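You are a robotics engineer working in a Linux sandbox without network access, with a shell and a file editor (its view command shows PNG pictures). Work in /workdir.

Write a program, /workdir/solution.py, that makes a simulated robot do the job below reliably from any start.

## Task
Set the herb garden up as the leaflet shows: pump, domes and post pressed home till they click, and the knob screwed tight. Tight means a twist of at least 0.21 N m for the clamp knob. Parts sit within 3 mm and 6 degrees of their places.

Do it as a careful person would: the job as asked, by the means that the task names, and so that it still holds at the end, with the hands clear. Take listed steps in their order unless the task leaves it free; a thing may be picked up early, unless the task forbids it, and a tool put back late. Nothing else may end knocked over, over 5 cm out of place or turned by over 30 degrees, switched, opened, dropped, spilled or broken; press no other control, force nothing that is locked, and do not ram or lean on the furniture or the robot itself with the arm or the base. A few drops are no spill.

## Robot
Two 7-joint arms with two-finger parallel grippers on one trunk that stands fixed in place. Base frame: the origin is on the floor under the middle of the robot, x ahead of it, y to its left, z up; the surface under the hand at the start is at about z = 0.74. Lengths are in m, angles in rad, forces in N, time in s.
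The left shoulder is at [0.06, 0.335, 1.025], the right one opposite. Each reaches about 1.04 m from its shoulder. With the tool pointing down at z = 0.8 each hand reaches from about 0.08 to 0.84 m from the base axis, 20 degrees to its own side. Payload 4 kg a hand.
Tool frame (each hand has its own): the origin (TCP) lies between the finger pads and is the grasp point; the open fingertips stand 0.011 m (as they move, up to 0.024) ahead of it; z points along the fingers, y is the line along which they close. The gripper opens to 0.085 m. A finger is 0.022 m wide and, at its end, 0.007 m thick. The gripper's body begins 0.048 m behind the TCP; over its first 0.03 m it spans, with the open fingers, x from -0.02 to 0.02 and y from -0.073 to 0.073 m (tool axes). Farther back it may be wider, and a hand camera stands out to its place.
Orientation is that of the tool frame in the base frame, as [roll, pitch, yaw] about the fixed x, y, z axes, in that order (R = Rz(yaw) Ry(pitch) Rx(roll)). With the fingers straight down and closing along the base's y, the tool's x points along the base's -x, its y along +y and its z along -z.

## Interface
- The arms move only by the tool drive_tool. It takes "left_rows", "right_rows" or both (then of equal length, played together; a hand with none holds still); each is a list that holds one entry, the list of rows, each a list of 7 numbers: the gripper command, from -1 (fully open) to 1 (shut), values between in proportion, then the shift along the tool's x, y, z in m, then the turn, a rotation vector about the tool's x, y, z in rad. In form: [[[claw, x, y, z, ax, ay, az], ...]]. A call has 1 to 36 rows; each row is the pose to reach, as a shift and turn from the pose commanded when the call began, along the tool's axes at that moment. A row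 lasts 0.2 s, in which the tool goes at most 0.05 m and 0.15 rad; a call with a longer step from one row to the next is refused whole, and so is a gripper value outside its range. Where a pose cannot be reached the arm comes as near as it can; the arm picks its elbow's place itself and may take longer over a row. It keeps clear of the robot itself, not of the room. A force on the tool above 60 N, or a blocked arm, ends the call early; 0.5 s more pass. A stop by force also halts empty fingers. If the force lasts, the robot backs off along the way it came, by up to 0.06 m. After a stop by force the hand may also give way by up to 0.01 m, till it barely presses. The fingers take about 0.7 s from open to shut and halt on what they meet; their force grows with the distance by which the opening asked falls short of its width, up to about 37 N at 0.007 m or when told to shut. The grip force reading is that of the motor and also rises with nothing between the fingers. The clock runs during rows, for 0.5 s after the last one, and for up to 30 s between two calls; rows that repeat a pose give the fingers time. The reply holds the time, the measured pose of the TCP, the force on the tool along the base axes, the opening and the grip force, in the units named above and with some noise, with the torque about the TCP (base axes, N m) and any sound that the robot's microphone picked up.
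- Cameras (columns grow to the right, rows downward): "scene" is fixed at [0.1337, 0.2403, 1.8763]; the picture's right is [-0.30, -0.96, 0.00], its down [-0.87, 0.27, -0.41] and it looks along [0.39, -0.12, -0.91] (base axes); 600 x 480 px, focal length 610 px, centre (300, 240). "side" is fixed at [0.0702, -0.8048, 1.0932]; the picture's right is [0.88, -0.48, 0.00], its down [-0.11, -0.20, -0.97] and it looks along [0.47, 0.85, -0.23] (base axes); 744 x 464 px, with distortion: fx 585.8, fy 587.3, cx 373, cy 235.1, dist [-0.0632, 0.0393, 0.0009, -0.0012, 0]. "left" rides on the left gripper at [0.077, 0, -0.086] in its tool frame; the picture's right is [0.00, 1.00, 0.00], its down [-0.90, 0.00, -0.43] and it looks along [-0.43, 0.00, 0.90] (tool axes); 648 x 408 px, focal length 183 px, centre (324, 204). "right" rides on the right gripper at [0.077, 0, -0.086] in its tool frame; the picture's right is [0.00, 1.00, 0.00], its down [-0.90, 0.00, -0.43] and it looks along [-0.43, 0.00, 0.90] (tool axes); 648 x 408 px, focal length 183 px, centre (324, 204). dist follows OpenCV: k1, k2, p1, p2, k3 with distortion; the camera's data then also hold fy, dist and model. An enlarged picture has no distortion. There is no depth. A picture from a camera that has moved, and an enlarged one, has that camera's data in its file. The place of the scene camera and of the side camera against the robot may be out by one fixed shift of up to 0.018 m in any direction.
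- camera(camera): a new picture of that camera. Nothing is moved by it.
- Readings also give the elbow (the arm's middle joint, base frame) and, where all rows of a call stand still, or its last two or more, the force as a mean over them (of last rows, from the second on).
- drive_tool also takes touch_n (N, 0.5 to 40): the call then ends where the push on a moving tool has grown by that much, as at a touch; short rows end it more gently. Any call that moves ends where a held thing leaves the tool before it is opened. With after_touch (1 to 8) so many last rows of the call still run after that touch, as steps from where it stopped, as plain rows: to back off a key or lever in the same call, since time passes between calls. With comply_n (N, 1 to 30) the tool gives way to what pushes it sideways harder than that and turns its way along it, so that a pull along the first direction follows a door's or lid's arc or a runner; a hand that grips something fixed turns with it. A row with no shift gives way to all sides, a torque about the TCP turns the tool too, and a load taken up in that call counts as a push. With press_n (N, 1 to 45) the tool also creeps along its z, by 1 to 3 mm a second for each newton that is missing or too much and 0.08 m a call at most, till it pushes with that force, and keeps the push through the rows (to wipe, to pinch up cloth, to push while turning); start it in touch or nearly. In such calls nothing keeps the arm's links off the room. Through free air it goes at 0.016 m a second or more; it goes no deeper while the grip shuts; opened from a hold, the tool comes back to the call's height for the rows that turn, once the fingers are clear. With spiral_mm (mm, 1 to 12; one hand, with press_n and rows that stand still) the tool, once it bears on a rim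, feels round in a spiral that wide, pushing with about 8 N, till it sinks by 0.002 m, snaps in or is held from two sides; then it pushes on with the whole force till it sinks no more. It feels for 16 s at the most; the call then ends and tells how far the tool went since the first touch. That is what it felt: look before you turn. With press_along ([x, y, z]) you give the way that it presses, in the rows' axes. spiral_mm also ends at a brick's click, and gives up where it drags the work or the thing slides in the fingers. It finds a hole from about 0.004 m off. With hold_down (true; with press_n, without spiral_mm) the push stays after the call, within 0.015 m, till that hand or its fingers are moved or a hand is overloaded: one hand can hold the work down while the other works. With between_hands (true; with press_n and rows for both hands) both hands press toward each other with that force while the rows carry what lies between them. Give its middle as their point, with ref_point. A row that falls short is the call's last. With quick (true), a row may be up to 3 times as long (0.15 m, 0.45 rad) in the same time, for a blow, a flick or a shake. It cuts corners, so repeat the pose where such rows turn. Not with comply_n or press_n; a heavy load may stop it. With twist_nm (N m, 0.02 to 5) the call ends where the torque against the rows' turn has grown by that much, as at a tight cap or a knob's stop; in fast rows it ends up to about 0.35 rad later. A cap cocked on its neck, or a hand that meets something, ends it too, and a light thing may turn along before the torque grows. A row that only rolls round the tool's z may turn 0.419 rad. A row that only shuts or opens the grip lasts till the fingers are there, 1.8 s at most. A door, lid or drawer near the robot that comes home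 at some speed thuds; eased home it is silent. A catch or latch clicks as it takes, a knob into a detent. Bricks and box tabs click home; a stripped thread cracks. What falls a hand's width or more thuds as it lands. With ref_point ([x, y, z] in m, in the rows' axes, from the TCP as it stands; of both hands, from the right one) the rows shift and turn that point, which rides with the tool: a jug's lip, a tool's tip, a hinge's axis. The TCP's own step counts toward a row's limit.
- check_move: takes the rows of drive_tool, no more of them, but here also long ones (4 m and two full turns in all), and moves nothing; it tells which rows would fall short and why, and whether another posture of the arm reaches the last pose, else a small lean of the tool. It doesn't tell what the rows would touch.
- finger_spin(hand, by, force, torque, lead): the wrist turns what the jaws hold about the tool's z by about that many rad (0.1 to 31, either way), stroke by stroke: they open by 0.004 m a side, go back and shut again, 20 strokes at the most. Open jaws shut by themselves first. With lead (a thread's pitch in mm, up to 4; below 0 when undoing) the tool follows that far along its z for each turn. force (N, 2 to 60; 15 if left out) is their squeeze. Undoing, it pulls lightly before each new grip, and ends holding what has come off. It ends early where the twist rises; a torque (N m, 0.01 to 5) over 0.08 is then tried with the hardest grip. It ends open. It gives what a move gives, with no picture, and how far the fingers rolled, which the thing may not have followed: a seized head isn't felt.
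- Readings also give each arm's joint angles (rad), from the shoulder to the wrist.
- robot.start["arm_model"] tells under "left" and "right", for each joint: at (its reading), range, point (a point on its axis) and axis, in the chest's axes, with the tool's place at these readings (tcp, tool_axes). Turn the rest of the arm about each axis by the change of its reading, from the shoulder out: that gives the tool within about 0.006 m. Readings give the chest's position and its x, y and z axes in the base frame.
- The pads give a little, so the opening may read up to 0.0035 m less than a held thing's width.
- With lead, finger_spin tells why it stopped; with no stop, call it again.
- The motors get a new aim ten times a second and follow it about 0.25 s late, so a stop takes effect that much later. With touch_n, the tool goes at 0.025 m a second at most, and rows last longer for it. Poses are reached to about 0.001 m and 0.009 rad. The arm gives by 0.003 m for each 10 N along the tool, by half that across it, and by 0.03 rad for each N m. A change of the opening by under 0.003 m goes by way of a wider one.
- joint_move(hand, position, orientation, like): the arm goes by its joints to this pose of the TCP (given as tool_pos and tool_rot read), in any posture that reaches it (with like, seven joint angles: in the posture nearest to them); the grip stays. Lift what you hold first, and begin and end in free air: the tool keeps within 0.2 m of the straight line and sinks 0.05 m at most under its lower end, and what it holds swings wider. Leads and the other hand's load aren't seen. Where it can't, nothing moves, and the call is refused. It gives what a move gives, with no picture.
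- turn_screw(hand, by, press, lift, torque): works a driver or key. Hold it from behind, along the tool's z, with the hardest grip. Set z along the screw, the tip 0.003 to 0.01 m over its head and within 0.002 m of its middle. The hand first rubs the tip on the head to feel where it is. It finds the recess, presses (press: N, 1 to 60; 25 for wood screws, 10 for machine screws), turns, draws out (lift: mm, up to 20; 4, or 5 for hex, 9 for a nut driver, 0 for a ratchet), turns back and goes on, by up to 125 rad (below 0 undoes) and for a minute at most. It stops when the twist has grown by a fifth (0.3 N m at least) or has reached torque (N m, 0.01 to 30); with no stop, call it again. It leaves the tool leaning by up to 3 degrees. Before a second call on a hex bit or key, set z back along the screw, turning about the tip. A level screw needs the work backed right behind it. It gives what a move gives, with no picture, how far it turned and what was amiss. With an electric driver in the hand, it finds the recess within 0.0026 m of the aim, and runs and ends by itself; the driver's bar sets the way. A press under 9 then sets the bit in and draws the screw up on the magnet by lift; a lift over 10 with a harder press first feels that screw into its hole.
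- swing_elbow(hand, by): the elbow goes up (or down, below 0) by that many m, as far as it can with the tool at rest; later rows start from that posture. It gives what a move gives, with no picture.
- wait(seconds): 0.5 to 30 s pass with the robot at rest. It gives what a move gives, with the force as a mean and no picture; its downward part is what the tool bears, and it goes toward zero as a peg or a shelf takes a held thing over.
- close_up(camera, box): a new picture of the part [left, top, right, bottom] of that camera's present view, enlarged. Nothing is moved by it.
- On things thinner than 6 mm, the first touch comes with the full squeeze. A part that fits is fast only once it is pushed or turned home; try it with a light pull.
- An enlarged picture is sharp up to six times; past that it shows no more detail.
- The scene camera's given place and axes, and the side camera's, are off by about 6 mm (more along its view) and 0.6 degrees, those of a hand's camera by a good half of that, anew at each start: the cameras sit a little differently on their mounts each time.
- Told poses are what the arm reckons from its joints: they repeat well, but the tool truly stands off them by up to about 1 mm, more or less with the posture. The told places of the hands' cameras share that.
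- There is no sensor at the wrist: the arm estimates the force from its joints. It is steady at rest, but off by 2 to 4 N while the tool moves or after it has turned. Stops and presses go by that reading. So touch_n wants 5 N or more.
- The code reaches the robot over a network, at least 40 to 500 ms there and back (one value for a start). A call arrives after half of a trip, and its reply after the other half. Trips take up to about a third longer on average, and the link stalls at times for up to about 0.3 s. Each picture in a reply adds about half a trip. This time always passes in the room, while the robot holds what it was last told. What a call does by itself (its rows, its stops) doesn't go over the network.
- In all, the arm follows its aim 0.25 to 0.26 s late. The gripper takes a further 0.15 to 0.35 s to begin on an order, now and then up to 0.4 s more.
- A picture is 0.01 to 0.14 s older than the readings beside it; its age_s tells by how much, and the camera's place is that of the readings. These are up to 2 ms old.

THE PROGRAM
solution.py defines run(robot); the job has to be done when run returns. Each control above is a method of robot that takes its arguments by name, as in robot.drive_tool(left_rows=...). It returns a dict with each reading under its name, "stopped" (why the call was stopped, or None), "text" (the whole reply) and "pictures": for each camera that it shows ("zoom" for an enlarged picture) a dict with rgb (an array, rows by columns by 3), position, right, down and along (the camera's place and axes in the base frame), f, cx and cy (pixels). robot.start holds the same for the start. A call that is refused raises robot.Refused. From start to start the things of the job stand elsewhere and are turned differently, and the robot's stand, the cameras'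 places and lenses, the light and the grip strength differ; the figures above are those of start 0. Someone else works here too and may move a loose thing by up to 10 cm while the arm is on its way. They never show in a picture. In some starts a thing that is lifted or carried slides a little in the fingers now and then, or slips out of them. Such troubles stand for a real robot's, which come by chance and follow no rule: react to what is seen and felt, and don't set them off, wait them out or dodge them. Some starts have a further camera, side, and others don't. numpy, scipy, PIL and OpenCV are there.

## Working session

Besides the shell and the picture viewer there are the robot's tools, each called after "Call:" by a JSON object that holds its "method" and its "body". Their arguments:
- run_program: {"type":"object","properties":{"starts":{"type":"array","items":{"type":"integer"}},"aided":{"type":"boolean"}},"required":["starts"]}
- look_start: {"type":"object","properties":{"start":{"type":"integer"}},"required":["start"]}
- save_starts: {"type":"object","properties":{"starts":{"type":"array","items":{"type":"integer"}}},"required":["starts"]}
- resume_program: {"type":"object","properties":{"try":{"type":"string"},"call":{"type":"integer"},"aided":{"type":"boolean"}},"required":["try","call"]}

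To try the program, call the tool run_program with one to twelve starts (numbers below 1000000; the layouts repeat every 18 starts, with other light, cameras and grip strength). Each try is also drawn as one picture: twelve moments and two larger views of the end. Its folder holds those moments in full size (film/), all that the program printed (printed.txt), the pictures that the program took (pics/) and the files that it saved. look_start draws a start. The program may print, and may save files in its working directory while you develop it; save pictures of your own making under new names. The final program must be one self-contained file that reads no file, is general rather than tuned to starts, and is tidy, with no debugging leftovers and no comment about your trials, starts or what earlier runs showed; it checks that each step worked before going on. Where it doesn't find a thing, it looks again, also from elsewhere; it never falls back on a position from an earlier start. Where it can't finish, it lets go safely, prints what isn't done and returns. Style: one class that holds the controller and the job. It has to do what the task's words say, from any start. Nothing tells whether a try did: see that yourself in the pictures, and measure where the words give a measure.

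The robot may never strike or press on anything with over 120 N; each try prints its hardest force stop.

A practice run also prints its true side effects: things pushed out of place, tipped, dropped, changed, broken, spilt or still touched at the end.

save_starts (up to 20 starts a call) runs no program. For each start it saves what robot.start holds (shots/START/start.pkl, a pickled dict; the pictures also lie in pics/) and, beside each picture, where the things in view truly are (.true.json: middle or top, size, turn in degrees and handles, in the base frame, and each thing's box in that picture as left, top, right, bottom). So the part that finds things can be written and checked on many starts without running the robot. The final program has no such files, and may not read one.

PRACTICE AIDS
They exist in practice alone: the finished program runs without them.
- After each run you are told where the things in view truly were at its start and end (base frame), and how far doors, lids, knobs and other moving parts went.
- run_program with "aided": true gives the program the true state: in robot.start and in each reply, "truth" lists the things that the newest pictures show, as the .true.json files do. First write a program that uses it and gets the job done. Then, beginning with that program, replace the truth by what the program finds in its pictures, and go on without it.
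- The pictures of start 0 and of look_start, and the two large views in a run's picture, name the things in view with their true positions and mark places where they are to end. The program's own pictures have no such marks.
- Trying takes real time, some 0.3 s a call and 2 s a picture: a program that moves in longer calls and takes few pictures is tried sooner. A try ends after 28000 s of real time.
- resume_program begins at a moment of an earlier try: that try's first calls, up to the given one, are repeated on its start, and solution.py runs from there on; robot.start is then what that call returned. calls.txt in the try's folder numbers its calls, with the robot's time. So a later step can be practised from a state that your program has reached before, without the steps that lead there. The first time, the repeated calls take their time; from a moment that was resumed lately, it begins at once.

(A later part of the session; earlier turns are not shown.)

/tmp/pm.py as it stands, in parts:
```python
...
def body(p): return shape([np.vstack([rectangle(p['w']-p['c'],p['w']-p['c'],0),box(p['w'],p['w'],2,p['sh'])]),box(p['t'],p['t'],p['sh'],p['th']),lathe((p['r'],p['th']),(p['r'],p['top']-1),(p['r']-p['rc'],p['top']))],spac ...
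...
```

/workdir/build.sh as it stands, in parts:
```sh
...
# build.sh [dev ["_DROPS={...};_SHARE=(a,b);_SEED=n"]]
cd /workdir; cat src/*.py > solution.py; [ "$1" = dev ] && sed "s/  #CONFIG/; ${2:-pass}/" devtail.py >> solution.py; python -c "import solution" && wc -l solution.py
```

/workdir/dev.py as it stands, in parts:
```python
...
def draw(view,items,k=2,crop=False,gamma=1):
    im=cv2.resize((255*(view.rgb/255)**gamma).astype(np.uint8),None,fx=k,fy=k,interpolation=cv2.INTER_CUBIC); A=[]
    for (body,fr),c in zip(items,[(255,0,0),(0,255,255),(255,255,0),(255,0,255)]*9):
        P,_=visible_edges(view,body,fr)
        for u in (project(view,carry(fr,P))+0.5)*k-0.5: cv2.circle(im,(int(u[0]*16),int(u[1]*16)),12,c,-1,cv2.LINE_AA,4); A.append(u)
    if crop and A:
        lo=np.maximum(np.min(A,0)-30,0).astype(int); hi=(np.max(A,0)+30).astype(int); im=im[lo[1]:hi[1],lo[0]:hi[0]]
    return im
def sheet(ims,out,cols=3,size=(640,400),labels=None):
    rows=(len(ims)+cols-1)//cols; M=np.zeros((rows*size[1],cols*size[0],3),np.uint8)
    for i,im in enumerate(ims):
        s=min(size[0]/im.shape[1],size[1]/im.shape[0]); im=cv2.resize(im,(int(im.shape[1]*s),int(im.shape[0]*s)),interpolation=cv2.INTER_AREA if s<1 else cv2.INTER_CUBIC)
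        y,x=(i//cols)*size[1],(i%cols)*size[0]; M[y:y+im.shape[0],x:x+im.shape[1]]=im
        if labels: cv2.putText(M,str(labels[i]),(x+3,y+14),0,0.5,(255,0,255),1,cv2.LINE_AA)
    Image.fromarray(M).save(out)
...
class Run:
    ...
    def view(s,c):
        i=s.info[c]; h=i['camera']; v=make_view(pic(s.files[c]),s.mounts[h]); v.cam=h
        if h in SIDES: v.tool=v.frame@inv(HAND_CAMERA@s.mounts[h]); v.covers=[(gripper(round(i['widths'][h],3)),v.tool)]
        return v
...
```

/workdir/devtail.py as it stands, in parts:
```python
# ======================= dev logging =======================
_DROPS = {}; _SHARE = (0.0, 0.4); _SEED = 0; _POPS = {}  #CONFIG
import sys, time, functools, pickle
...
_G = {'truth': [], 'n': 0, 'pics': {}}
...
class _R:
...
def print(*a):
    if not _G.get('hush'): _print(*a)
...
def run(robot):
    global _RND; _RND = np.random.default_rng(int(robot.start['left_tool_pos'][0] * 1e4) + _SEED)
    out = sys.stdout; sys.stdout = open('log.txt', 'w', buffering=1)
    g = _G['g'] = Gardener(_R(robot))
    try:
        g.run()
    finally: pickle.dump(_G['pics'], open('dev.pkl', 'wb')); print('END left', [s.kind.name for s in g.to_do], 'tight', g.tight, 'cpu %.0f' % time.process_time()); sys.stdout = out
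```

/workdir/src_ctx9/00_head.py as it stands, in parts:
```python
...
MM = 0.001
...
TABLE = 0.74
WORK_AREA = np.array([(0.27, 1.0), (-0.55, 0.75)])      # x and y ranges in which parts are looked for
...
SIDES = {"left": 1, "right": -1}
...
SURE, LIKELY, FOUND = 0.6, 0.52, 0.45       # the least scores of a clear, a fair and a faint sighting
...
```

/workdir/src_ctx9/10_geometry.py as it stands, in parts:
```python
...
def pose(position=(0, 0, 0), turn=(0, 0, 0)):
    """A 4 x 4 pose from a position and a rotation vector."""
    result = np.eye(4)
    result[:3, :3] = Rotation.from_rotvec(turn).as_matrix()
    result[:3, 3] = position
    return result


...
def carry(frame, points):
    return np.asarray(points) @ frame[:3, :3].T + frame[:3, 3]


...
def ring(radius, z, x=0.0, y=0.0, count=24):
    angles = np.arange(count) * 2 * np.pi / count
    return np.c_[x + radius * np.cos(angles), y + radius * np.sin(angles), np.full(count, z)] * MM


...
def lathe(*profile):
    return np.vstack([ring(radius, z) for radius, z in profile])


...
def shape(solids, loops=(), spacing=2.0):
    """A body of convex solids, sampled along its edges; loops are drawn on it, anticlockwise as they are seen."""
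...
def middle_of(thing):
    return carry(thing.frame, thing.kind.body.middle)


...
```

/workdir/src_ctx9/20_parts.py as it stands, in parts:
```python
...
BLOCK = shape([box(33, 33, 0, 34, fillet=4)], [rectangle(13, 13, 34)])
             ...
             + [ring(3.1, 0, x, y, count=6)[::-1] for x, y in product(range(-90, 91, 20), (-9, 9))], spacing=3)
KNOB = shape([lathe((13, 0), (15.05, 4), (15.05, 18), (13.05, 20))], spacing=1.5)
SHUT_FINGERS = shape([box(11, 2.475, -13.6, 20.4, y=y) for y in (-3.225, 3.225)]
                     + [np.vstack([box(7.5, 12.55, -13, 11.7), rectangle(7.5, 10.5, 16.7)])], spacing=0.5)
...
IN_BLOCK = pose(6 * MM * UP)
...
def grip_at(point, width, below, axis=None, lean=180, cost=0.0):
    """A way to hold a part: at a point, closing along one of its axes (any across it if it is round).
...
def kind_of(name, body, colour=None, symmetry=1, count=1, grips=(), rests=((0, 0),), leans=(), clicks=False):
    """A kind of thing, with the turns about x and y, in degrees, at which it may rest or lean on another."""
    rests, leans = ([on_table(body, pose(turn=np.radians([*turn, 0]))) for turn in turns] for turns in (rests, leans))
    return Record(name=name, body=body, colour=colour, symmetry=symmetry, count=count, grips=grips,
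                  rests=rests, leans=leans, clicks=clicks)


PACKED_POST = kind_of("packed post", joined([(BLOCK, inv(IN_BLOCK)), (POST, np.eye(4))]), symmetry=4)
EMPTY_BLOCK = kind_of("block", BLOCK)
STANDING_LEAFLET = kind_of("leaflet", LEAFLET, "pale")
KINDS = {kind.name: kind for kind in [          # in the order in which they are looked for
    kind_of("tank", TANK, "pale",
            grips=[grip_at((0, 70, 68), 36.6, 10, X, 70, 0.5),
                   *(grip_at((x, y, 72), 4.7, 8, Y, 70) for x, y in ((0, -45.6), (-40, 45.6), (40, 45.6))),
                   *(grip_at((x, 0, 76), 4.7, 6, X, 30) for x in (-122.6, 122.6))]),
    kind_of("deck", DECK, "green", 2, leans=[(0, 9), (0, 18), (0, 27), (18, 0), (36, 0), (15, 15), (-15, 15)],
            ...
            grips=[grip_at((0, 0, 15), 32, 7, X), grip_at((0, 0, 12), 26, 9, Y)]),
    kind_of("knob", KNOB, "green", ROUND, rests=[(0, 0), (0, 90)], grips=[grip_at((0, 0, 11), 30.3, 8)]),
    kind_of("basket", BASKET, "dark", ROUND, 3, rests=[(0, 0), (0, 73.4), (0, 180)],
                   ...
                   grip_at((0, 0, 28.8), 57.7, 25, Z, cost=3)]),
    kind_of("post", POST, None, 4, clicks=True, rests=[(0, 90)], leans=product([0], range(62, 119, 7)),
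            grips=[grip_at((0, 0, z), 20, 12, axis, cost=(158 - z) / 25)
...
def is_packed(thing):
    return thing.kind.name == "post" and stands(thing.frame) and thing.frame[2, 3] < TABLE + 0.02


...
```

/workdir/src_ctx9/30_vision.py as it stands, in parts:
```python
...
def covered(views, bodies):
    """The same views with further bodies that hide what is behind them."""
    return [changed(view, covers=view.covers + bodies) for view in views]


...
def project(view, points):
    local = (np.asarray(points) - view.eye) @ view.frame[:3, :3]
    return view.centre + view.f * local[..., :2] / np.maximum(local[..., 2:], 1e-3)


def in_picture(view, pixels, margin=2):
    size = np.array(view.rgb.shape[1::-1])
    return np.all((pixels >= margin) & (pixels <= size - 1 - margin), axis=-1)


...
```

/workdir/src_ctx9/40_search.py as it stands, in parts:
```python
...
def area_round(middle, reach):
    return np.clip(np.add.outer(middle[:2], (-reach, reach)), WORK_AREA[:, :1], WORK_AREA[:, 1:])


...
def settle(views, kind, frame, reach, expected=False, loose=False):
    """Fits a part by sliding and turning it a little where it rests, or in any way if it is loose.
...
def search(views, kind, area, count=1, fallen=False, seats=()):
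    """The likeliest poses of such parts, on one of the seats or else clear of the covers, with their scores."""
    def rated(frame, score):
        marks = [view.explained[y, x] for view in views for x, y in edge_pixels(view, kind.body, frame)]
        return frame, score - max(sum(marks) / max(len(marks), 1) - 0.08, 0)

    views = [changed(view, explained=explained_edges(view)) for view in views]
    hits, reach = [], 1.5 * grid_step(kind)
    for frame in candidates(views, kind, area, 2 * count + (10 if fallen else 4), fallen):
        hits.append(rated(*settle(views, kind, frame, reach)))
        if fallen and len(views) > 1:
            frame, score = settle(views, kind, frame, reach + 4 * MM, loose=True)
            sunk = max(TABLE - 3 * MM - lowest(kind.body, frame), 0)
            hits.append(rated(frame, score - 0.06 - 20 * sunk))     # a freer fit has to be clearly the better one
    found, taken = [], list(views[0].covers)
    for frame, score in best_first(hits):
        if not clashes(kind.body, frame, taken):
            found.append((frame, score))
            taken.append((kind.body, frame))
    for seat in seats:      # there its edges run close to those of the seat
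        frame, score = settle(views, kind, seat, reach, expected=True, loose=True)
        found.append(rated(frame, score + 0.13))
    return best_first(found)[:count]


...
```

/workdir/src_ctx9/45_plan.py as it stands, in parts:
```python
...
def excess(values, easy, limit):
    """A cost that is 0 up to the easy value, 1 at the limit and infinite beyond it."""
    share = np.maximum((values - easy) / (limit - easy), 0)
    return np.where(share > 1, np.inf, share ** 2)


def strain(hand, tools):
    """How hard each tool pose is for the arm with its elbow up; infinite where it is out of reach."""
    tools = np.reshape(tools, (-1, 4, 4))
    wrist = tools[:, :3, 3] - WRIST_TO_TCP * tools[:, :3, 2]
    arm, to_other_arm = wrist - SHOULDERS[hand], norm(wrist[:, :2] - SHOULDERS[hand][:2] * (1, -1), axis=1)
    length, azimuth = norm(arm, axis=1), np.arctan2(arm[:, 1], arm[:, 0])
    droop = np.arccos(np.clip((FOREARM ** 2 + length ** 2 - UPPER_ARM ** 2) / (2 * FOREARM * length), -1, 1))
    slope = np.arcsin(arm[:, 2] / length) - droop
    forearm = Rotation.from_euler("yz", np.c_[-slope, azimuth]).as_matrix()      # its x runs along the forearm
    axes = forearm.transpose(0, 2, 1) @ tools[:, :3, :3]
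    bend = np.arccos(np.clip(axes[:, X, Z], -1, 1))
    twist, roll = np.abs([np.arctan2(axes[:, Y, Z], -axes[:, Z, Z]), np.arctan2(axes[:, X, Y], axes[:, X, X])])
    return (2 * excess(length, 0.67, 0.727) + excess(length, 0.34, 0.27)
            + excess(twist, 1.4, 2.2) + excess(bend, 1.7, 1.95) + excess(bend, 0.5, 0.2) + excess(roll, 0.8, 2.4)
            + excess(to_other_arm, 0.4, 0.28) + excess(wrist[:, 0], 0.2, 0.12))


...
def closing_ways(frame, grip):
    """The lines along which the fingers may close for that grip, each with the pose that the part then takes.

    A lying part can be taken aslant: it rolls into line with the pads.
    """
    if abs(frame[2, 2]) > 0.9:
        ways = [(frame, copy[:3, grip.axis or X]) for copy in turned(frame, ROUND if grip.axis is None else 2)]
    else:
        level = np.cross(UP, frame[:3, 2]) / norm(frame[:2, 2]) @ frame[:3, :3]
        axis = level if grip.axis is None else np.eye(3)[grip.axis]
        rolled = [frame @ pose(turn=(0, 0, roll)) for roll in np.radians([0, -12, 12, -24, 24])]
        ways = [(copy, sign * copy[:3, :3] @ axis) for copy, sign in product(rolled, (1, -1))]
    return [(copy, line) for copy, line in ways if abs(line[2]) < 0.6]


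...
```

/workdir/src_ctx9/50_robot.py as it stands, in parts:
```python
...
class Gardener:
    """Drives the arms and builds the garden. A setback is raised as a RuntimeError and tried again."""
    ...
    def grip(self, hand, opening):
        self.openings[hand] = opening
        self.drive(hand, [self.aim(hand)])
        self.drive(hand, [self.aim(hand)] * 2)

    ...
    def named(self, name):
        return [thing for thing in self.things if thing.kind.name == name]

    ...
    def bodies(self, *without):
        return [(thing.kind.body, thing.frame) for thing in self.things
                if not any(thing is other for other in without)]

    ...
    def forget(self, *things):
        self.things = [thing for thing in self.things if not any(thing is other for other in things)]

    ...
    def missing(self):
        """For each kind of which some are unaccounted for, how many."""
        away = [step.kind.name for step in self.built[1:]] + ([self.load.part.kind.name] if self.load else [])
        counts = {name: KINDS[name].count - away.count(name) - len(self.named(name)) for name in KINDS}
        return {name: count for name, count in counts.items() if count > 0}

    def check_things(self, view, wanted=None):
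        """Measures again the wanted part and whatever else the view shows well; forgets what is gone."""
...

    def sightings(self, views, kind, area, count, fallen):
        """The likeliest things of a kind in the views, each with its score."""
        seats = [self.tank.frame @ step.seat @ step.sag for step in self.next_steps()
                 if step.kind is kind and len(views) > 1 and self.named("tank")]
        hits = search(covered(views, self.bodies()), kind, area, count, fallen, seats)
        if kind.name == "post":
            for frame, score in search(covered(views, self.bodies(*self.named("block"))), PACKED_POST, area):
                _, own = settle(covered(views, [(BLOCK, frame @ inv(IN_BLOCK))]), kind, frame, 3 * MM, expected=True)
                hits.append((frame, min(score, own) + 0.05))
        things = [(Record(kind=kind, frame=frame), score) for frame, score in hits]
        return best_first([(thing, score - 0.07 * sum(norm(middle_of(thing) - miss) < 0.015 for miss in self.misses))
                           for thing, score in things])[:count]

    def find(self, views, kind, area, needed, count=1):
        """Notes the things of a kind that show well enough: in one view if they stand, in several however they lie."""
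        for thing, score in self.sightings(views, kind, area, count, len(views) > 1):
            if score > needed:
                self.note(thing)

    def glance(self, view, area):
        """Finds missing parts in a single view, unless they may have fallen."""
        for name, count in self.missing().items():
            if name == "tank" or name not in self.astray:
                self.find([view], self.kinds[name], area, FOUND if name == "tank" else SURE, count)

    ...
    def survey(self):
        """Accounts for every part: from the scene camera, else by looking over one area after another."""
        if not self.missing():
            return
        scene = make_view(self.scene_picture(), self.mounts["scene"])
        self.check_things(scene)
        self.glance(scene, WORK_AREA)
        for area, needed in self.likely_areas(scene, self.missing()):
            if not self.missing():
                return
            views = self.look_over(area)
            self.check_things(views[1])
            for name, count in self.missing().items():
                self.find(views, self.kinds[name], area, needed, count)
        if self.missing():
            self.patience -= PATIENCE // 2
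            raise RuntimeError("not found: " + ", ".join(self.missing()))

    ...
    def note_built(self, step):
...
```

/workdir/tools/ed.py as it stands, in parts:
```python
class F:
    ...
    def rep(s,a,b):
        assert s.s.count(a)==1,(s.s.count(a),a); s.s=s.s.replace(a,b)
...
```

View /workdir/v/s.png

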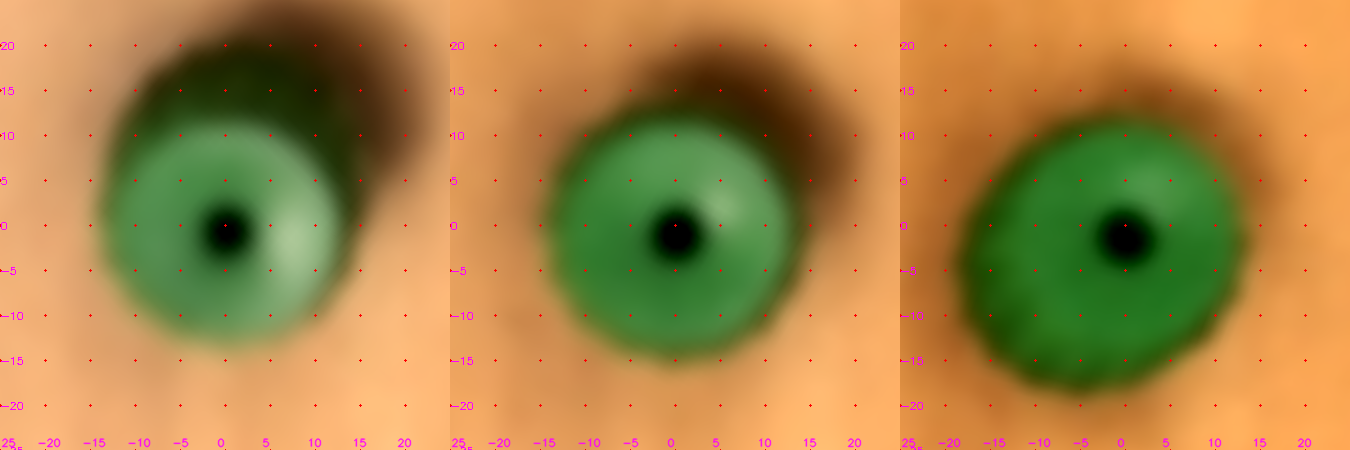

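```bash
cd /workdir && grep -n "INJECT hood" runs/040_start82/log.txt; awk '/INJECT hood/{f=1} f' runs/040_start82/log.txt | grep -v "^   settle\|^   search" | head -60 | cut -c1-230; echo; grep -n "#269 \|#268 \|#267 \|#270 " runs/040_start81/log.txt | cut -c1-420
```

```text
676:  INJECT hood 4 18
  INJECT hood 4 18
      #488 t1267.7 l drive 1  [0.698, 0.3697, 1.0299] F [-0.3, 0.7, -0.9] w 0.0 q [-0.2  1.  -0.7  0.5  0.6  1.8 -0.1]
Setback: the hood slipped out of the fingers
      #489 t1272.6 l drive 21  [0.2003, 0.5996, 1.1013] F [0.6, -1.1, -0.6] w 0.0 q [-1.7 -0.  -0.6  1.7 -0.   1.5  0. ]
  TRUTH {'hood': 1} ('hood', [0.83, 0.393, 0.751], 174, 0.736)
      #495 t1285.6 l drive 18  [0.6335, 0.4485, 1.0496] F [0.4, -0.5, 0.0] w 0.0852 q [-0.4  0.8 -0.6  0.8  0.4  1.7 -1.4]
      #497 t1290.0 l drive 17  [0.6387, 0.3785, 1.0496] F [0.4, 0.2, 0.2] w 0.0852 q [-0.7  0.5 -1.   1.6  0.7  0.7 -0.5]
      #499 t1294.4 l drive 17  [0.6433, 0.3086, 1.0496] F [-0.8, -0.8, -1.4] w 0.0852 q [-0.3  0.9 -1.1  0.8  0.8  1.8  0.8]
  PLAN hood [860.7 395.1 758.2|y95.0 l174.4] NONE
  PLAN hood [860.7 395.1 758.2|y95.0 l174.4] left grip [ 0. 58. 10.] head 5>-150 tilt 25>-59 to [401.3 125.0 762.1|y120.0 l90.0] cost 34.3 0.4s #500
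      #501 t1317.2 l drive 21  [0.7969, 0.3887, 0.8422] F [-0.4, -0.1, -0.1] w 0.0504 q [-0.4  1.1 -0.8  1.1  1.   0.8 -0.6]
      #503 t1318.6 l drive 1  [0.7964, 0.39, 0.8317] F [-0.2, 0.6, -1.0] w 0.0504 q [-0.4  1.1 -0.8  1.2  1.   0.8 -0.6]
      #504 t1321.8 l drive 12 12 [0.7962, 0.3898, 0.7719] F [1.2, -0.7, 1.8] w 0.0504 q [-0.4  1.1 -0.7  1.2  1.   0.7 -0.6]
      #505 t1323.1 l drive 3 12 [0.7967, 0.3901, 0.7673] F [-0.2, -0.4, 0.8] w 0.0504 q [-0.4  1.1 -0.7  1.2  1.   0.7 -0.6]
      #506 t1324.6 l drive 1  [0.7966, 0.3901, 0.7672] F [-0.4, -0.2, 0.4] w 0.0319 q [-0.4  1.1 -0.7  1.2  1.   0.7 -0.6]
      #507 t1325.8 l drive 2  [0.7966, 0.3901, 0.7672] F [-0.2, -0.1, 0.4] w 0.0319 q [-0.4  1.1 -0.7  1.2  1.   0.7 -0.6]
  TAKE True w 31.9
      #508 t1327.5 l drive 5  [0.7967, 0.3909, 0.8429] F [1.4, 0.0, -1.3] w 0.0319 q [-0.4  1.1 -0.8  1.1  0.9  0.8 -0.6]
      #509 t1335.7 l drive 36  [0.3978, 0.1249, 0.9469] F [-2.6, -3.3, -1.0] w 0.0319 q [ 0.4  0.7 -1.1  2.1  1.3  1.5  0.5]
      #510 t1337.0 l drive 3  [0.3983, 0.1255, 0.9016] F [-2.8, -1.8, -0.8] w 0.0319 q [ 0.7  0.9 -0.9  2.1  1.4  1.7  0.2]
   load hood pic 511 0.78/0.78 (0.2 0.3 -0.3|0.1 0.2 0.2)  ERR(-0.3 0.6 -0.0 y-169.1 tilt90)
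      #512 t1339.1 l drive 3  [0.3994, 0.1237, 0.8619] F [-2.3, -2.0, -0.2] w 0.0319 q [ 0.7  1.  -0.8  2.2  1.4  1.7  0.1]
      #513 t1344.1 l drive 21 7 [0.3997, 0.123, 0.8264] F [1.8, -0.7, -1.1] w 0.0319 q [ 0.7  1.1 -0.8  2.1  1.5  1.7  0. ] stopped in row 21 (left hand): TOUCH
      #514 t1345.4 l drive 1  [0.3997, 0.123, 0.8263] F [1.7, -0.9, -1.4] w 0.0504 q [ 0.7  1.1 -0.8  2.1  1.5  1.7  0. ]
      #515 t1346.5 l drive 2  [0.3997, 0.123, 0.8263] F [2.0, -0.7, -1.8] w 0.0504 q [ 0.7  1.1 -0.8  2.1  1.5  1.7  0. ]
      #516 t1348.2 l drive 5  [0.3995, 0.1236, 0.9015] F [1.0, -0.3, -1.8] w 0.0504 q [ 0.7  0.9 -0.9  2.1  1.4  1.7  0.2]
  PLAN hood [401.3 125.0 762.1|y120.0 l90.0] left grip [ 0. 58. 10.] head 30>-150 tilt -37>53 to [384.1 -155.0 740.0|y-60.0 l0.0] cost 16.5 0.2s #516
      #517 t1357.0 l drive 36  [0.4206, 0.1359, 0.9083] F [4.4, 2.0, -3.1] w 0.0504 q [-0.3  0.9 -1.   1.5  0.2  1.3 -0.9]
      #518 t1358.5 l drive 4  [0.4229, 0.1379, 0.9082] F [3.0, 1.3, -2.7] w 0.0504 q [-0.3  0.9 -0.9  1.5  0.1  1.4 -1.1]
      #520 t1361.9 l drive 1  [0.4227, 0.1362, 0.8979] F [2.2, 1.5, -2.0] w 0.0504 q [-0.3  0.9 -0.9  1.5  0.1  1.4 -1.1]
      #521 t1365.0 l drive 12 12 [0.4233, 0.1362, 0.8379] F [1.2, 0.1, 0.4] w 0.0504 q [-0.3  1.  -0.8  1.5  0.2  1.3 -1.1]
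      #522 t1366.3 l drive 3 12 [0.4233, 0.1362, 0.8329] F [-1.0, -0.4, 0.2] w 0.0504 q [-0.3  1.  -0.8  1.5  0.2  1.3 -1.1]
      #523 t1368.3 l drive 1  [0.4234, 0.1363, 0.8331] F [-0.6, 0.1, 0.3] w 0.0319 q [-0.3  1.  -0.8  1.5  0.2  1.3 -1.1]
      #524 t1369.5 l drive 2  [0.4234, 0.1363, 0.8331] F [-0.5, -0.2, -0.2] w 0.0319 q [-0.3  1.  -0.8  1.5  0.2  1.3 -1.1]
  TAKE True w 31.9
      #525 t1372.0 l drive 6  [0.424, 0.1366, 0.9084] F [-0.8, -0.6, -1.2] w 0.0 q [-0.3  0.9 -0.9  1.4  0.1  1.4 -1.1] stopped in row 6 (left hand): the held thing left the tool
Setback: the hood slipped out of the fingers
      #526 t1377.4 l drive 23  [0.1991, 0.5996, 1.1] F [-1.3, -0.3, 0.6] w 0.0 q [-1.4 -0.  -0.3  1.7 -0.   1.5  0. ]
  TRUTH {'hood': 1} ('hood', [0.419, 0.135, 0.792], 90, 0.74)
      #532 t1388.9 l drive 15  [0.3671, 0.2436, 1.0503] F [-0.4, 0.2, 0.8] w 0.0852 q [-0.7  0.1 -1.1  1.8  0.1  1.3 -1.2]
      #534 t1392.9 l drive 15  [0.3328, 0.1825, 1.0504] F [1.5, 0.5, 0.3] w 0.0852 q [-0.5 -0.3 -0.7  2.1 -0.3  1.   0.4]
      #536 t1396.9 l drive 15  [0.2983, 0.1216, 1.05] F [-1.1, -0.8, 0.1] w 0.0852 q [-0.2  0.1 -1.   1.8  0.1  1.3  1. ]
  PLAN hood [410.5 128.9 762.1|y119.8 l90.0] left grip [ 0. 58. 10.] head 30>-150 tilt -36>53 to [384.1 -155.0 740.0|y-60.0 l0.0] cost 17.8 0.4s #537
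      #538 t1421.2 l drive 29  [0.4164, 0.1678, 0.9069] F [-1.3, -1.2, -0.7] w 0.0504 q [-0.2  0.7 -0.5  1.6 -0.3  1.3 -0.5]
      #540 t1424.5 l drive 1  [0.4175, 0.1663, 0.8968] F [0.4, -0.1, -0.1] w 0.0504 q [-0.2  0.7 -0.5  1.6 -0.3  1.2 -0.5]
      #541 t1427.4 l drive 13 12 [0.4222, 0.1591, 0.86] F [0.0, -0.7, -0.4] w 0.0504 q [-0.2  0.8 -0.4  1.6 -0.2  1.2 -0.5] stopped in row 11 (left hand): TOUCH
      #542 t1428.3 l drive 1  [0.4221, 0.1591, 0.8601] F [0.2, -0.2, -0.1] w 0.0504 q [-0.2  0.8 -0.4  1.6 -0.2  1.2 -0.5]
      #543 t1429.4 l drive 2  [0.4221, 0.1591, 0.8601] F [0.2, -0.4, -0.3] w 0.0504 q [-0.2  0.8 -0.4  1.6 -0.2  1.2 -0.5]
      #544 t1431.3 l drive 6  [0.4216, 0.1592, 0.9348] F [-1.1, -1.4, 0.2] w 0.0504 q [-0.2  0.7 -0.5  1.6 -0.3  1.3 -0.5]
Setback: the fingers did not get hold of the hood
      #545 t1436.4 l drive 22  [0.1992, 0.6, 1.1007] F [-1.0, -0.2, 2.8] w 0.0504 q [-1.  -0.   0.1  1.7  0.   1.5 -0. ]
  TRUTH {'hood': 1} ('hood', [0.419, 0.134, 0.792], 90, 0.74)
      #551 t1448.1 l drive 15  [0.3668, 0.243, 1.0502] F [-1.3, 0.8, 1.9] w 0.0852 q [-0.4  0.1 -0.7  1.8  0.1  1.3 -1.1]
      #553 t1452.1 l drive 15  [0.3327, 0.1819, 1.0501] F [-0.6, 1.8, 2.1] w 0.0852 q [-0.2 -0.2 -0.5  2.1 -0.2  1.   0.3]
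      #555 t1456.1 l drive 15  [0.2985, 0.1205, 1.0502] F [-1.3, -0.2, 2.3] w 0.0852 q [ 0.   0.1 -0.7  1.8  0.1  1.3  1. ]
  PLAN hood [410.5 128.4 762.1|y119.8 l90.0] left grip [ 0. 58. 10.] head 30>-150 tilt -36>53 to [384.1 -155.0 740.0|y-60.0 l0.0] cost 19.8 0.5s #556
      #557 t1479.9 l drive 29  [0.417, 0.1668, 0.9064] F [-0.8, -0.5, 1.6] w 0.0499 q [-0.1  0.7 -0.2  1.6 -0.4  1.3 -0.4]
      #559 t1483.1 l drive 1  [0.4176, 0.1656, 0.8963] F [-1.7, 0.1, 2.0] w 0.0499 q [-0.1  0.7 -0.2  1.6 -0.4  1.3 -0.4]
      #560 t1486.0 l drive 13 12 [0.4221, 0.1586, 0.8596] F [0.9, 1.3, 0.9] w 0.0504 q [-0.1  0.8 -0.2  1.6 -0.4  1.2 -0.4] stopped in row 11 (left hand): TOUCH
      #561 t1487.0 l drive 1  [0.4221, 0.1587, 0.8596] F [0.2, 1.3, 1.7] w 0.0504 q [-0.1  0.8 -0.2  1.6 -0.4  1.2 -0.4]

412:      #268 t669.8 l drive 3  [0.4158, -0.3086, 0.828] F [-0.8, -0.6, 3.1] w 0.032 q [ 0.3  1.9 -1.4  0.9 -0.1  0.9  2. ]
413:      #269 t675.2 l drive 21 7 [0.4246, -0.3123, 0.814] F [-0.6, 1.2, -2.3] w 0.032 q [ 0.3  1.9 -1.4  0.8 -0.1  1.   2. ] the left forearm leant on something, up to 58 N hardest press of base, trunk or arm so far: 58 N stops so far: 1 stopped in row 21 (left hand): the arm was blocked (forearm on something outside)
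414:      #270 t676.5 l drive 1  [0.4245, -0.3127, 0.8138] F [-1.0, 0.8, -1.9] w 0.0505 q [ 0.3  1.9 -1.4  0.8 -0.1  1.   2. ] the left forearm leant on something, up to 5 N hardest press of base, trunk or arm so far: 58 N stops so far: 1
```

```bash
cd /workdir && python - <<'E'
import sys; sys.path.insert(0,'tools')
from ed import F
with F('src/20_parts.py') as f:
    f.rep('''KNOB = shape([lathe((13, 0), (15.05, 4), (15.05, 18), (13.05, 20))], spacing=1.5)''',
          '''KNOB = shape([lathe((13, 0), (15.05, 4), (15.05, 18), (13.05, 20))],
             2 * [ring(3.3, 0)[::-1]], spacing=1.5)         # only the threaded hole tells which side is up''')
    f.rep('''EMPTY_BLOCK = kind_of("block", BLOCK)''','''EMPTY_BLOCK = kind_of("block", BLOCK, symmetry=4)''')
    f.rep('''ROUND, rests=[(0, 0), (0, 90)], grips=[grip_at((0, 0, 11), 30.3, 8)]),''',
          '''ROUND, rests=[(0, 0), (0, 90), (0, 180)], grips=[grip_at((0, 0, 11), 30.3, 8)]),''')
    f.rep('''leans=product([0], range(62, 119, 7)),''','''leans=product([0], [0, *range(62, 119, 7)]),''')
    f.rep('''and thing.frame[2, 3] < TABLE + 0.02''','''and abs((thing.frame - IN_BLOCK)[2, 3] - TABLE) < MM''')
with F('src/45_plan.py') as f:
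    f.rep('''            + excess(to_other_arm, 0.4, 0.28) + excess(wrist[:, 0], 0.2, 0.12))''',
          '''            + excess(to_other_arm, 0.4, 0.28) + excess(wrist[:, X], 0.2, 0.12) + excess(wrist[:, Z] - TABLE, 0.14, 0.1))''')
    f.rep('''    A lying part can be taken aslant: it rolls into line with the pads.''','''    A lying part that is gripped at its axis can be taken aslant: it rolls into line with the pads.''')
    f.rep('''        rolled = [frame @ pose(turn=(0, 0, roll)) for roll in np.radians([0, -12, 12, -24, 24])]
''','''        rolls = np.radians([0] if grip.point[:2].any() else [0, -12, 12, -24, 24])
        rolled = [frame @ pose(turn=(0, 0, roll)) for roll in rolls]
''')
with F('src/40_search.py') as f:
    f.rep('''    for seat in seats:      # there its edges run close to those of the seat
        frame, score = settle(views, kind, seat, reach, expected=True, loose=True)
        found.append(rated(frame, score + 0.13))
''','''    for seat in seats:
        if all(in_picture(view, project(view, carry(seat, kind.body.middle))) for view in views):
            frame, score = settle(views, kind, seat, reach, expected=True, loose=True)
            found.append(rated(frame, score + 0.13))    # there its edges run close to those of the seat
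''')
E
grep -n "TRUTH\|INJECT\|Setback" runs/040_start83/log.txt | tail -12 | cut -c1-200; python - <<'E'
exec(open('/workdir/dev.py').read())
for run in ('040_start83','040_start79','040_start80','040_start78','040_start82'):
    R=Run(run); print(run,R.scenes())
    for c in R.scenes()[-3:]:
        print('  ',c,[(t['name'],t['centre'],t['tilt']) for t in R.info[c]['truth'] if 'block' in t['name']],[ (f[:3,3]).round(3) for n,f in R.info[c]['things'] if n=='block'])
E
```

```text
368:  TRUTH {'dome': 1} ('dome', [0.696, -0.196, 0.76], 180, 0.74) ('dome', [0.585, 0.023, 0.76], 0, 0.74) ('dome', [0.504, 0.004, 0.76], 0, 0.74)
580:  INJECT hood 9 24
582:Setback: the hood slipped out of the fingers
584:  TRUTH {'hood': 1} ('hood', [0.86, 0.453, 0.75], 0, 0.74)
676:  TRUTH {'hood': 1} ('hood', [0.86, 0.453, 0.75], 0, 0.74)
722:  TRUTH {'hood': 1} ('hood', [0.86, 0.453, 0.75], 0, 0.74)
748:Setback: no hand can get at the hood
750:  TRUTH {'hood': 1} ('hood', [0.86, 0.453, 0.75], 0, 0.74)
873:Setback: not found: hood
875:  TRUTH {'hood': 1} ('hood', [0.86, 0.453, 0.75], 0, 0.74)
971:  TRUTH {'hood': 1} ('hood', [0.86, 0.453, 0.75], 0, 0.74)
1092:Setback: not found: hood
040_start83 [7, 28, 58, 100, 251, 416, 532, 592, 624, 788, 908]
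   624 [] [array([0.839, 0.47 , 0.74 ])]
   788 [] [array([0.839, 0.47 , 0.74 ])]
   908 [] [array([0.839, 0.47 , 0.74 ])]
040_start79 [7, 28, 46, 88, 131, 228, 321, 413, 439, 469, 503]
   439 [] [array([0.776, 0.365, 0.74 ])]
   469 [] [array([0.776, 0.365, 0.74 ])]
   503 [] [array([0.776, 0.365, 0.74 ])]
040_start80 [7, 28, 46, 107, 201, 309, 431, 461, 605, 639]
   461 [] [array([0.735, 0.36 , 0.74 ])]
   605 [] [array([0.735, 0.36 , 0.74 ])]
   639 [] [array([0.735, 0.36 , 0.74 ])]
040_start78 [7, 28, 44, 109, 131, 241, 262, 461, 503, 650, 797, 944, 1091, 1238, 1385, 1474]
   1238 [] [array([0.734, 0.334, 0.74 ])]
   1385 [] [array([0.734, 0.334, 0.74 ])]
   1474 [] [array([0.734, 0.334, 0.74 ])]
040_start82 [7, 28, 46, 107, 200, 297, 422, 443, 490, 527, 546, 565, 584, 603, 642]
   584 [] [array([0.892, 0.22 , 0.74 ])]
   603 [] [array([0.892, 0.22 , 0.74 ])]
   642 [] [array([0.892, 0.22 , 0.74 ])]
```

```bash
cd /workdir && sed -i 's/\[2, 3\] - TABLE) < MM$/[2, 3] - TABLE) < 3 * MM/' src/20_parts.py && grep -n "def is_packed" -A1 src/20_parts.py && python - <<'E'
exec(open('/workdir/dev.py').read())
import time
ims=[];L=[]
for d in sorted(glob.glob('runs/0[234]*_start*/dev.pkl')):
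    run=d.split('/')[1]
    try: R=Run(run)
    except Exception as e: continue
    try: cs=[c for c in R.scenes() if any(n=='post' for n,_ in R.info[c]['built']) or (len(R.info[c]['built'])==12 and not any(n=='post' for n,_ in R.info[c]['things']))]
    except KeyError: continue
    for c in cs[:1]:
        try: v=R.scene(c)
        except Exception: continue
        B=[f for n,f in R.info[c]['things'] if n=='block']
        if not B: continue
        V=covered([v],R.bodies(c,('block',)))
        t=time.time()
        f,s=settle(V,EMPTY_BLOCK,B[0],12*MM,expected=True)
        H=search(V,EMPTY_BLOCK,area_round(B[0][:3,3],0.15),2)
        print(run,c,'%.2f %.0fmm'%(s,norm((f-B[0])[:3,3])/MM),['%.2f %.0fmm'%(s2,norm((g-B[0])[:3,3])/MM) for g,s2 in H],'%.1fs'%(time.time()-t))
        if s<0.6 or run=='040_start83': ims.append(draw(v,[(BLOCK,B[0])]+[(BLOCK,g) for g,_ in H[:1]],crop=True)); L.append(run)
sheet(ims,'v/s.png',4,(380,300),L)
E
```

```text
85:def is_packed(thing):
86-    return thing.kind.name == "post" and stands(thing.frame) and abs((thing.frame - IN_BLOCK)[2, 3] - TABLE) < 3 * MM
020_start12 403 0.55 1mm ['0.54 1mm', '0.41 56mm'] 1.1s
020_start16 314 0.57 2mm ['0.57 2mm', '0.44 152mm'] 1.1s
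021_start12 253 0.67 0mm ['0.67 0mm', '0.41 126mm'] 1.0s
021_start5 261 0.72 1mm ['0.72 1mm', '0.41 138mm'] 1.0s
021_start6 250 0.63 2mm ['0.63 2mm', '0.39 139mm'] 1.1s
024_start12 270 0.66 1mm ['0.66 0mm', '0.44 182mm'] 1.1s
024_start14 459 0.60 1mm ['0.60 1mm', '0.32 149mm'] 1.0s
024_start3 279 0.55 2mm ['0.55 2mm', '0.32 166mm'] 1.1s
025_start19 340 0.57 1mm ['0.57 1mm', '0.48 192mm'] 1.2s
025_start5 271 0.71 0mm ['0.72 0mm', '0.39 188mm'] 1.0s
026_start19 296 0.56 1mm ['0.56 1mm', '0.41 115mm'] 1.2s
026_start28 354 0.62 1mm ['0.62 1mm', '0.30 77mm'] 1.1s
027_start32 264 0.60 1mm ['0.60 1mm', '0.35 70mm'] 1.0s
029_start48 277 0.65 2mm ['0.65 2mm', '0.46 159mm'] 1.1s
029_start49 311 0.62 3mm ['0.63 3mm', '0.40 89mm'] 1.0s
029_start50 268 0.73 2mm ['0.73 2mm', '0.31 176mm'] 0.8s
029_start51 269 0.56 4mm ['0.56 4mm', '0.27 95mm'] 0.8s
029_start52 279 0.61 6mm ['0.61 6mm', '0.52 81mm'] 0.7s
029_start53 326 0.63 3mm ['0.64 3mm', '0.55 163mm'] 0.8s
034_start62 285 0.72 2mm ['0.73 2mm', '0.26 131mm'] 0.7s
040_start78 461 0.66 3mm ['0.65 3mm', '0.33 191mm'] 0.8s
040_start79 413 0.58 3mm ['0.58 3mm', '0.35 68mm'] 0.7s
040_start80 431 0.63 1mm ['0.62 1mm', '0.45 51mm'] 0.8s
040_start81 532 0.61 2mm ['0.60 2mm', '0.34 70mm'] 0.7s
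040_start82 422 0.69 1mm ['0.69 1mm', '0.32 144mm'] 1.0s
040_start83 416 0.36 3mm ['0.58 108mm', '0.56 80mm'] 1.0s
```

View /workdir/v/s.png

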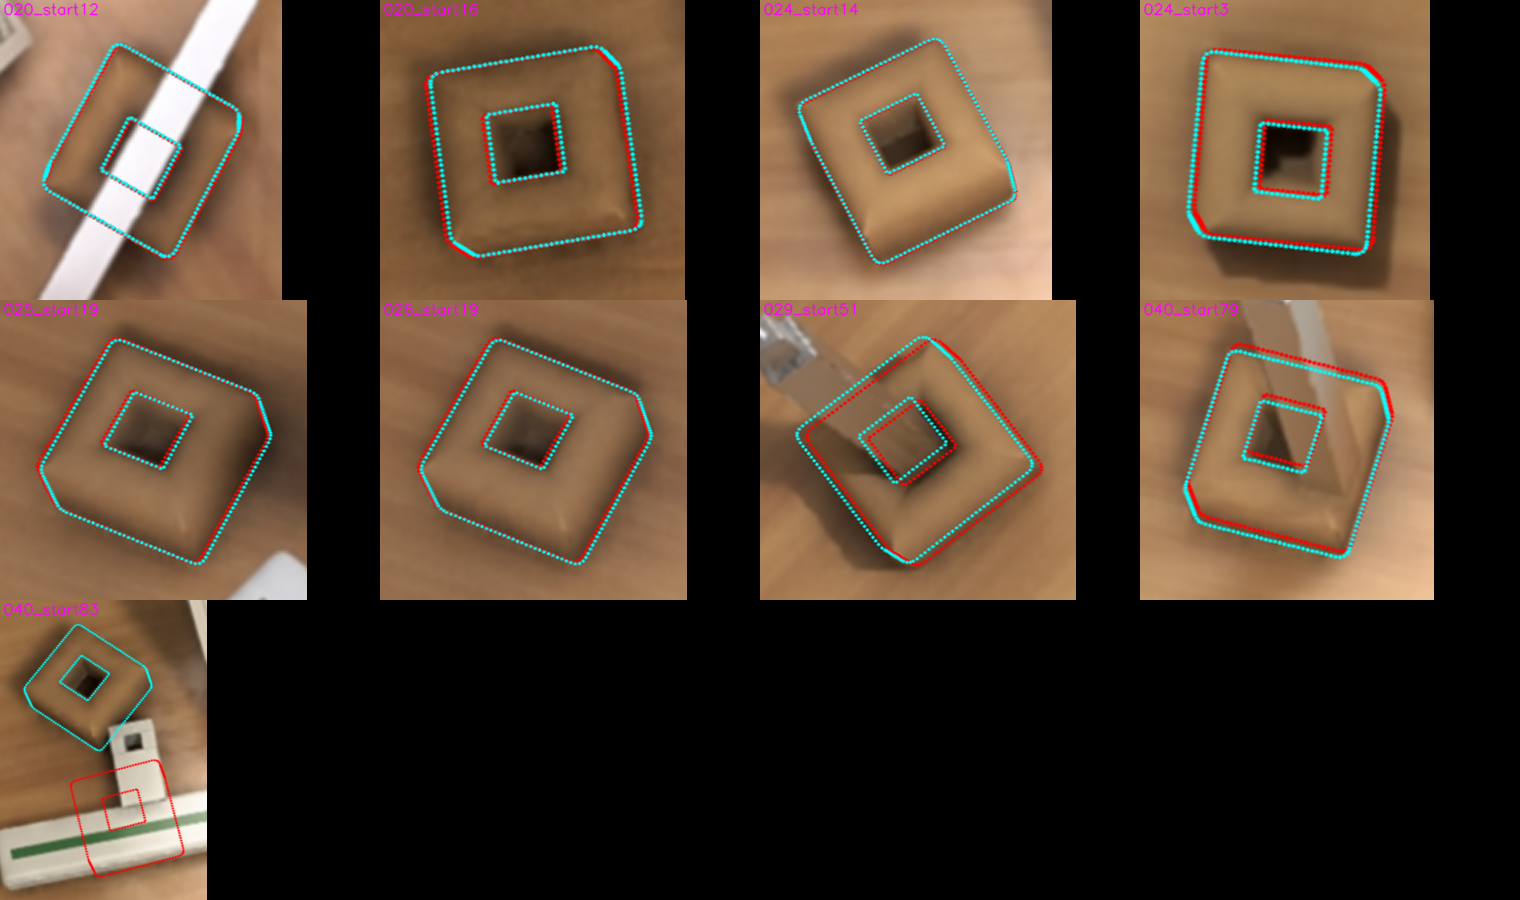

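```bash
cd /workdir && python - <<'E'
exec(open('/workdir/dev.py').read())
R=Run('040_start83')
cs=[c for c in sorted(R.info) if 380<c<416]
print(cs,[R.info[c]['camera'] for c in cs])
ims=[]
for c in cs[-4:]:
    v=R.view(c); ims.append(draw(v,[(BLOCK,f) for n,f in R.info[c]['things'] if n=='block'],k=1))
sheet(ims,'v/s.png',2,(648,408),cs[-4:])
E
sed -n 570,584p runs/040_start83/log.txt | cut -c1-200
```

```text
[381, 383, 391, 392, 404] ['left', 'left', 'left', 'left', 'left']
  PLAN hood [712.0 571.7 740.0|y-88.2 l0.0] left grip [ 0. 37. 10.] head 2>16 tilt 12>12 to [606.8 166.5 955.0|y-74.4 l0.0] cost 0.1 0.2s #402
      #403 t922.7 l drive 18  [0.7464, 0.5714, 0.8404] F [1.6, -0.6, -1.3] w 0.05 q [-0.4  1.1 -0.   0.8 -0.1  1.1  0.4]
   settle hood pic 404 0.91 col 0.81 0.87 (2.8 2.1 0.0|0.0 0.0 -0.1)  ERR(0.1 -0.2 0.0 y-0.3 tilt0) 0.1s
      #405 t923.7 l drive 1  [0.7475, 0.5702, 0.8333] F [1.3, 1.1, 0.0] w 0.05 q [-0.4  1.1 -0.   0.8 -0.1  1.1  0.4]
      #406 t926.9 l drive 13 12 [0.7476, 0.5704, 0.7719] F [-0.3, -1.3, 0.9] w 0.05 q [-0.4  1.1 -0.   0.9 -0.1  1.   0.4]
      #407 t928.0 l drive 3 12 [0.7477, 0.5703, 0.7671] F [0.9, -1.1, -1.1] w 0.05 q [-0.4  1.1 -0.   0.9 -0.1  0.9  0.4]
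      #408 t929.4 l drive 1  [0.7477, 0.5703, 0.7672] F [0.7, -1.6, -1.7] w 0.0319 q [-0.4  1.1 -0.   0.9 -0.1  0.9  0.4]
      #409 t930.4 l drive 2  [0.7477, 0.5704, 0.7672] F [0.4, 0.2, -1.4] w 0.0319 q [-0.4  1.1 -0.   0.9 -0.1  0.9  0.4]
  TAKE True w 31.9
      #410 t932.2 l drive 6  [0.7477, 0.5702, 0.8429] F [0.4, -1.3, -2.7] w 0.0319 q [-0.4  1.1 -0.   0.8 -0.1  1.1  0.4]
  INJECT hood 9 24
      #414 t939.6 l drive 1  [0.7225, 0.4019, 1.0314] F [0.4, 0.3, -1.6] w 0.0 q [-0.1  0.8  0.   0.8 -0.   1.4 -0. ]
Setback: the hood slipped out of the fingers
      #415 t944.6 l drive 22  [0.1997, 0.6012, 1.1006] F [1.5, 1.0, -2.0] w 0.0 q [-0.7 -0.   0.3  1.7  0.   1.5 -0. ]
  TRUTH {'hood': 1} ('hood', [0.86, 0.453, 0.75], 0, 0.74)
```

View /workdir/v/s.png

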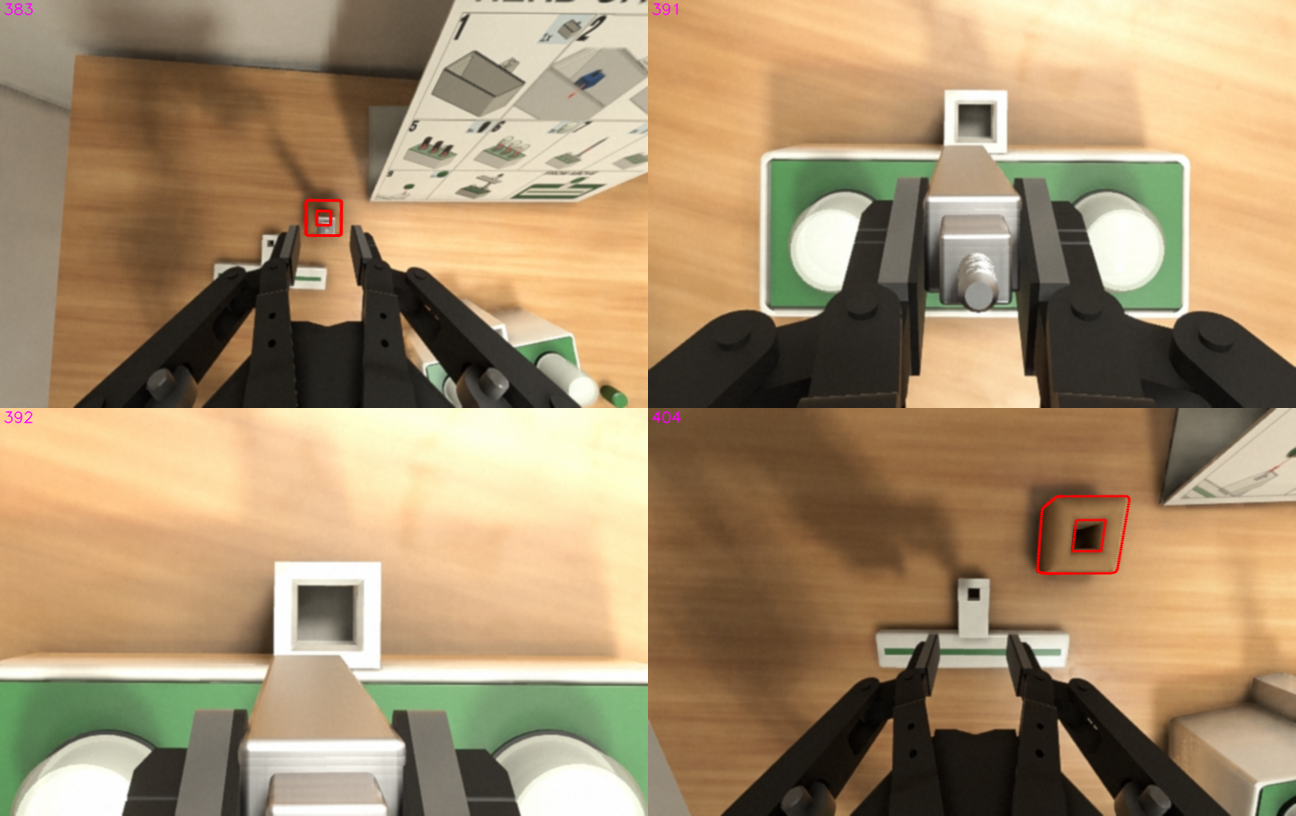

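```bash
cd /workdir && python - <<'E'
import sys; sys.path.insert(0,'tools')
from ed import F
with F('src/50_robot.py') as f:
    f.rep('''    def sightings(self, views, kind, area, count, fallen):''','''    def check_block(self, view):
        """Looks for the emptied block anew if it has gone from its place; a falling part may push it."""
        for block in [] if any(map(is_packed, self.things)) else self.named("block"):
            _, score = settle(covered([view], self.bodies(block)), block.kind, block.frame, 12 * MM, expected=True)
            if score < FOUND:
                self.forget(block)
                self.find([view], block.kind, area_round(middle_of(block), 0.15), LIKELY)

    def sightings(self, views, kind, area, count, fallen):''')
    f.rep('''        self.check_things(scene)
        self.glance(scene, WORK_AREA)''','''        self.check_things(scene)
        self.check_block(scene)
        self.glance(scene, WORK_AREA)''')
with F('devtail.py') as f:
    f.rep("_POPS = {}  #CONFIG","_POPS = {}; _RESUME = []  #CONFIG")
    f.rep('''    g = _G['g'] = Gardener(_R(robot))
''','''    R = _R(robot)
    if _RESUME:
        R.start = dict(robot.wait(seconds=0.5)); R.start['pictures'] = {h: robot.camera(camera=h)['pictures'][h] for h in SIDES}
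        _G['n'] = 3
    g = _G['g'] = Gardener(R)
    for t, I, first, astray in _RESUME:
        if abs(t - robot.start['time']) < 8:
            g.mounts = {k: np.array(v) for k, v in I['mounts'].items()}; g.first_place = np.array(first); g.stuck = set()
            g.things = [Record(kind={**KINDS, 'block': EMPTY_BLOCK, 'leaflet': STANDING_LEAFLET}[n], frame=np.array(f)) for n, f in I['things']]
            for n, seat in I['built'][1:]: g.note_built([s for s in g.to_do if s.kind.name == n and np.allclose(s.seat, seat)][0])
            g.latched = sum(s.kind.clicks for s in g.built); g.astray = {k: np.array(v) for k, v in astray.items()}
            print('RESUMED', t, g.missing()); break
''')
E
cat build.sh; cat > tools/mkresume.py <<'E'
"mkresume.py run:call:kind ... -> config string; state = that of the first picture after the call"
import sys,re; sys.path.insert(0,'/workdir')
from dev import *
out=[]
for a in sys.argv[1:]:
    run,c,kind=a.split(':'); c=int(c); R=Run(run); I=R.info[min(k for k in R.info if k>c)]
    l=[l for l in open(R.d+'/log.txt') if l.strip().startswith('#%d '%c)][0]
    t=float(l.split()[1][1:]); p=eval(re.search(r'\[[^\]]*\]',l).group(0))
    first=[f for n,f in I['things'] if n=='tank'][0]
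    out.append((t,dict(mounts={k:v.tolist() for k,v in I['mounts'].items()},things=[(n,f.tolist()) for n,f in I['things']],built=[(n,f.tolist()) for n,f in I['built']]),first.tolist(),{kind:p} if kind else {}))
print('_RESUME=%r'%out)
E
for s in 78 79 80 82 83; do grep -n -B1 "slipped" runs/040_start$s/log.txt | tail -2 | cut -c1-110; done; grep -n "^ *502\|^ *503" runs/040_start78/calls.txt
```

```text
#!/bin/sh
# build.sh [dev ["_DROPS={...};_SHARE=(a,b);_SEED=n"]]
cd /workdir; cat src/*.py > solution.py; [ "$1" = dev ] && sed "s/  #CONFIG/; ${2:-pass}/" devtail.py >> solution.py; python -c "import solution" && wc -l solution.py
714-      #501 t1306.8 l drive 1  [0.384, 0.1171, 1.0043] F [0.1, -0.4, -2.4] w 0.0 q [ 0.8  0.2  0.1  1.8  0.
715:Setback: the knob slipped out of the fingers
573-      #411 t926.8 l drive 1  [0.7195, 0.269, 1.0499] F [-0.8, 0.3, -2.2] w 0.0 q [-0.3  0.7 -0.8  1.2  0.7
574:Setback: the post slipped out of the fingers
594-      #429 t1036.8 l drive 1  [0.692, 0.2828, 1.0499] F [0.0, -2.1, -1.6] w 0.0 q [ 0.   0.7 -0.1  0.9  0.
595:Setback: the post slipped out of the fingers
718-      #525 t1372.0 l drive 6  [0.424, 0.1366, 0.9084] F [-0.8, -0.6, -1.2] w 0.0 q [-0.3  0.9 -0.9  1.4  0
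719:Setback: the hood slipped out of the fingers
581-      #414 t939.6 l drive 1  [0.7225, 0.4019, 1.0314] F [0.4, 0.3, -1.6] w 0.0 q [-0.1  0.8  0.   0.8 -0. 
582:Setback: the hood slipped out of the fingers
502:502 1311.8 s drive_tool
503:503 1312.1 s camera
```

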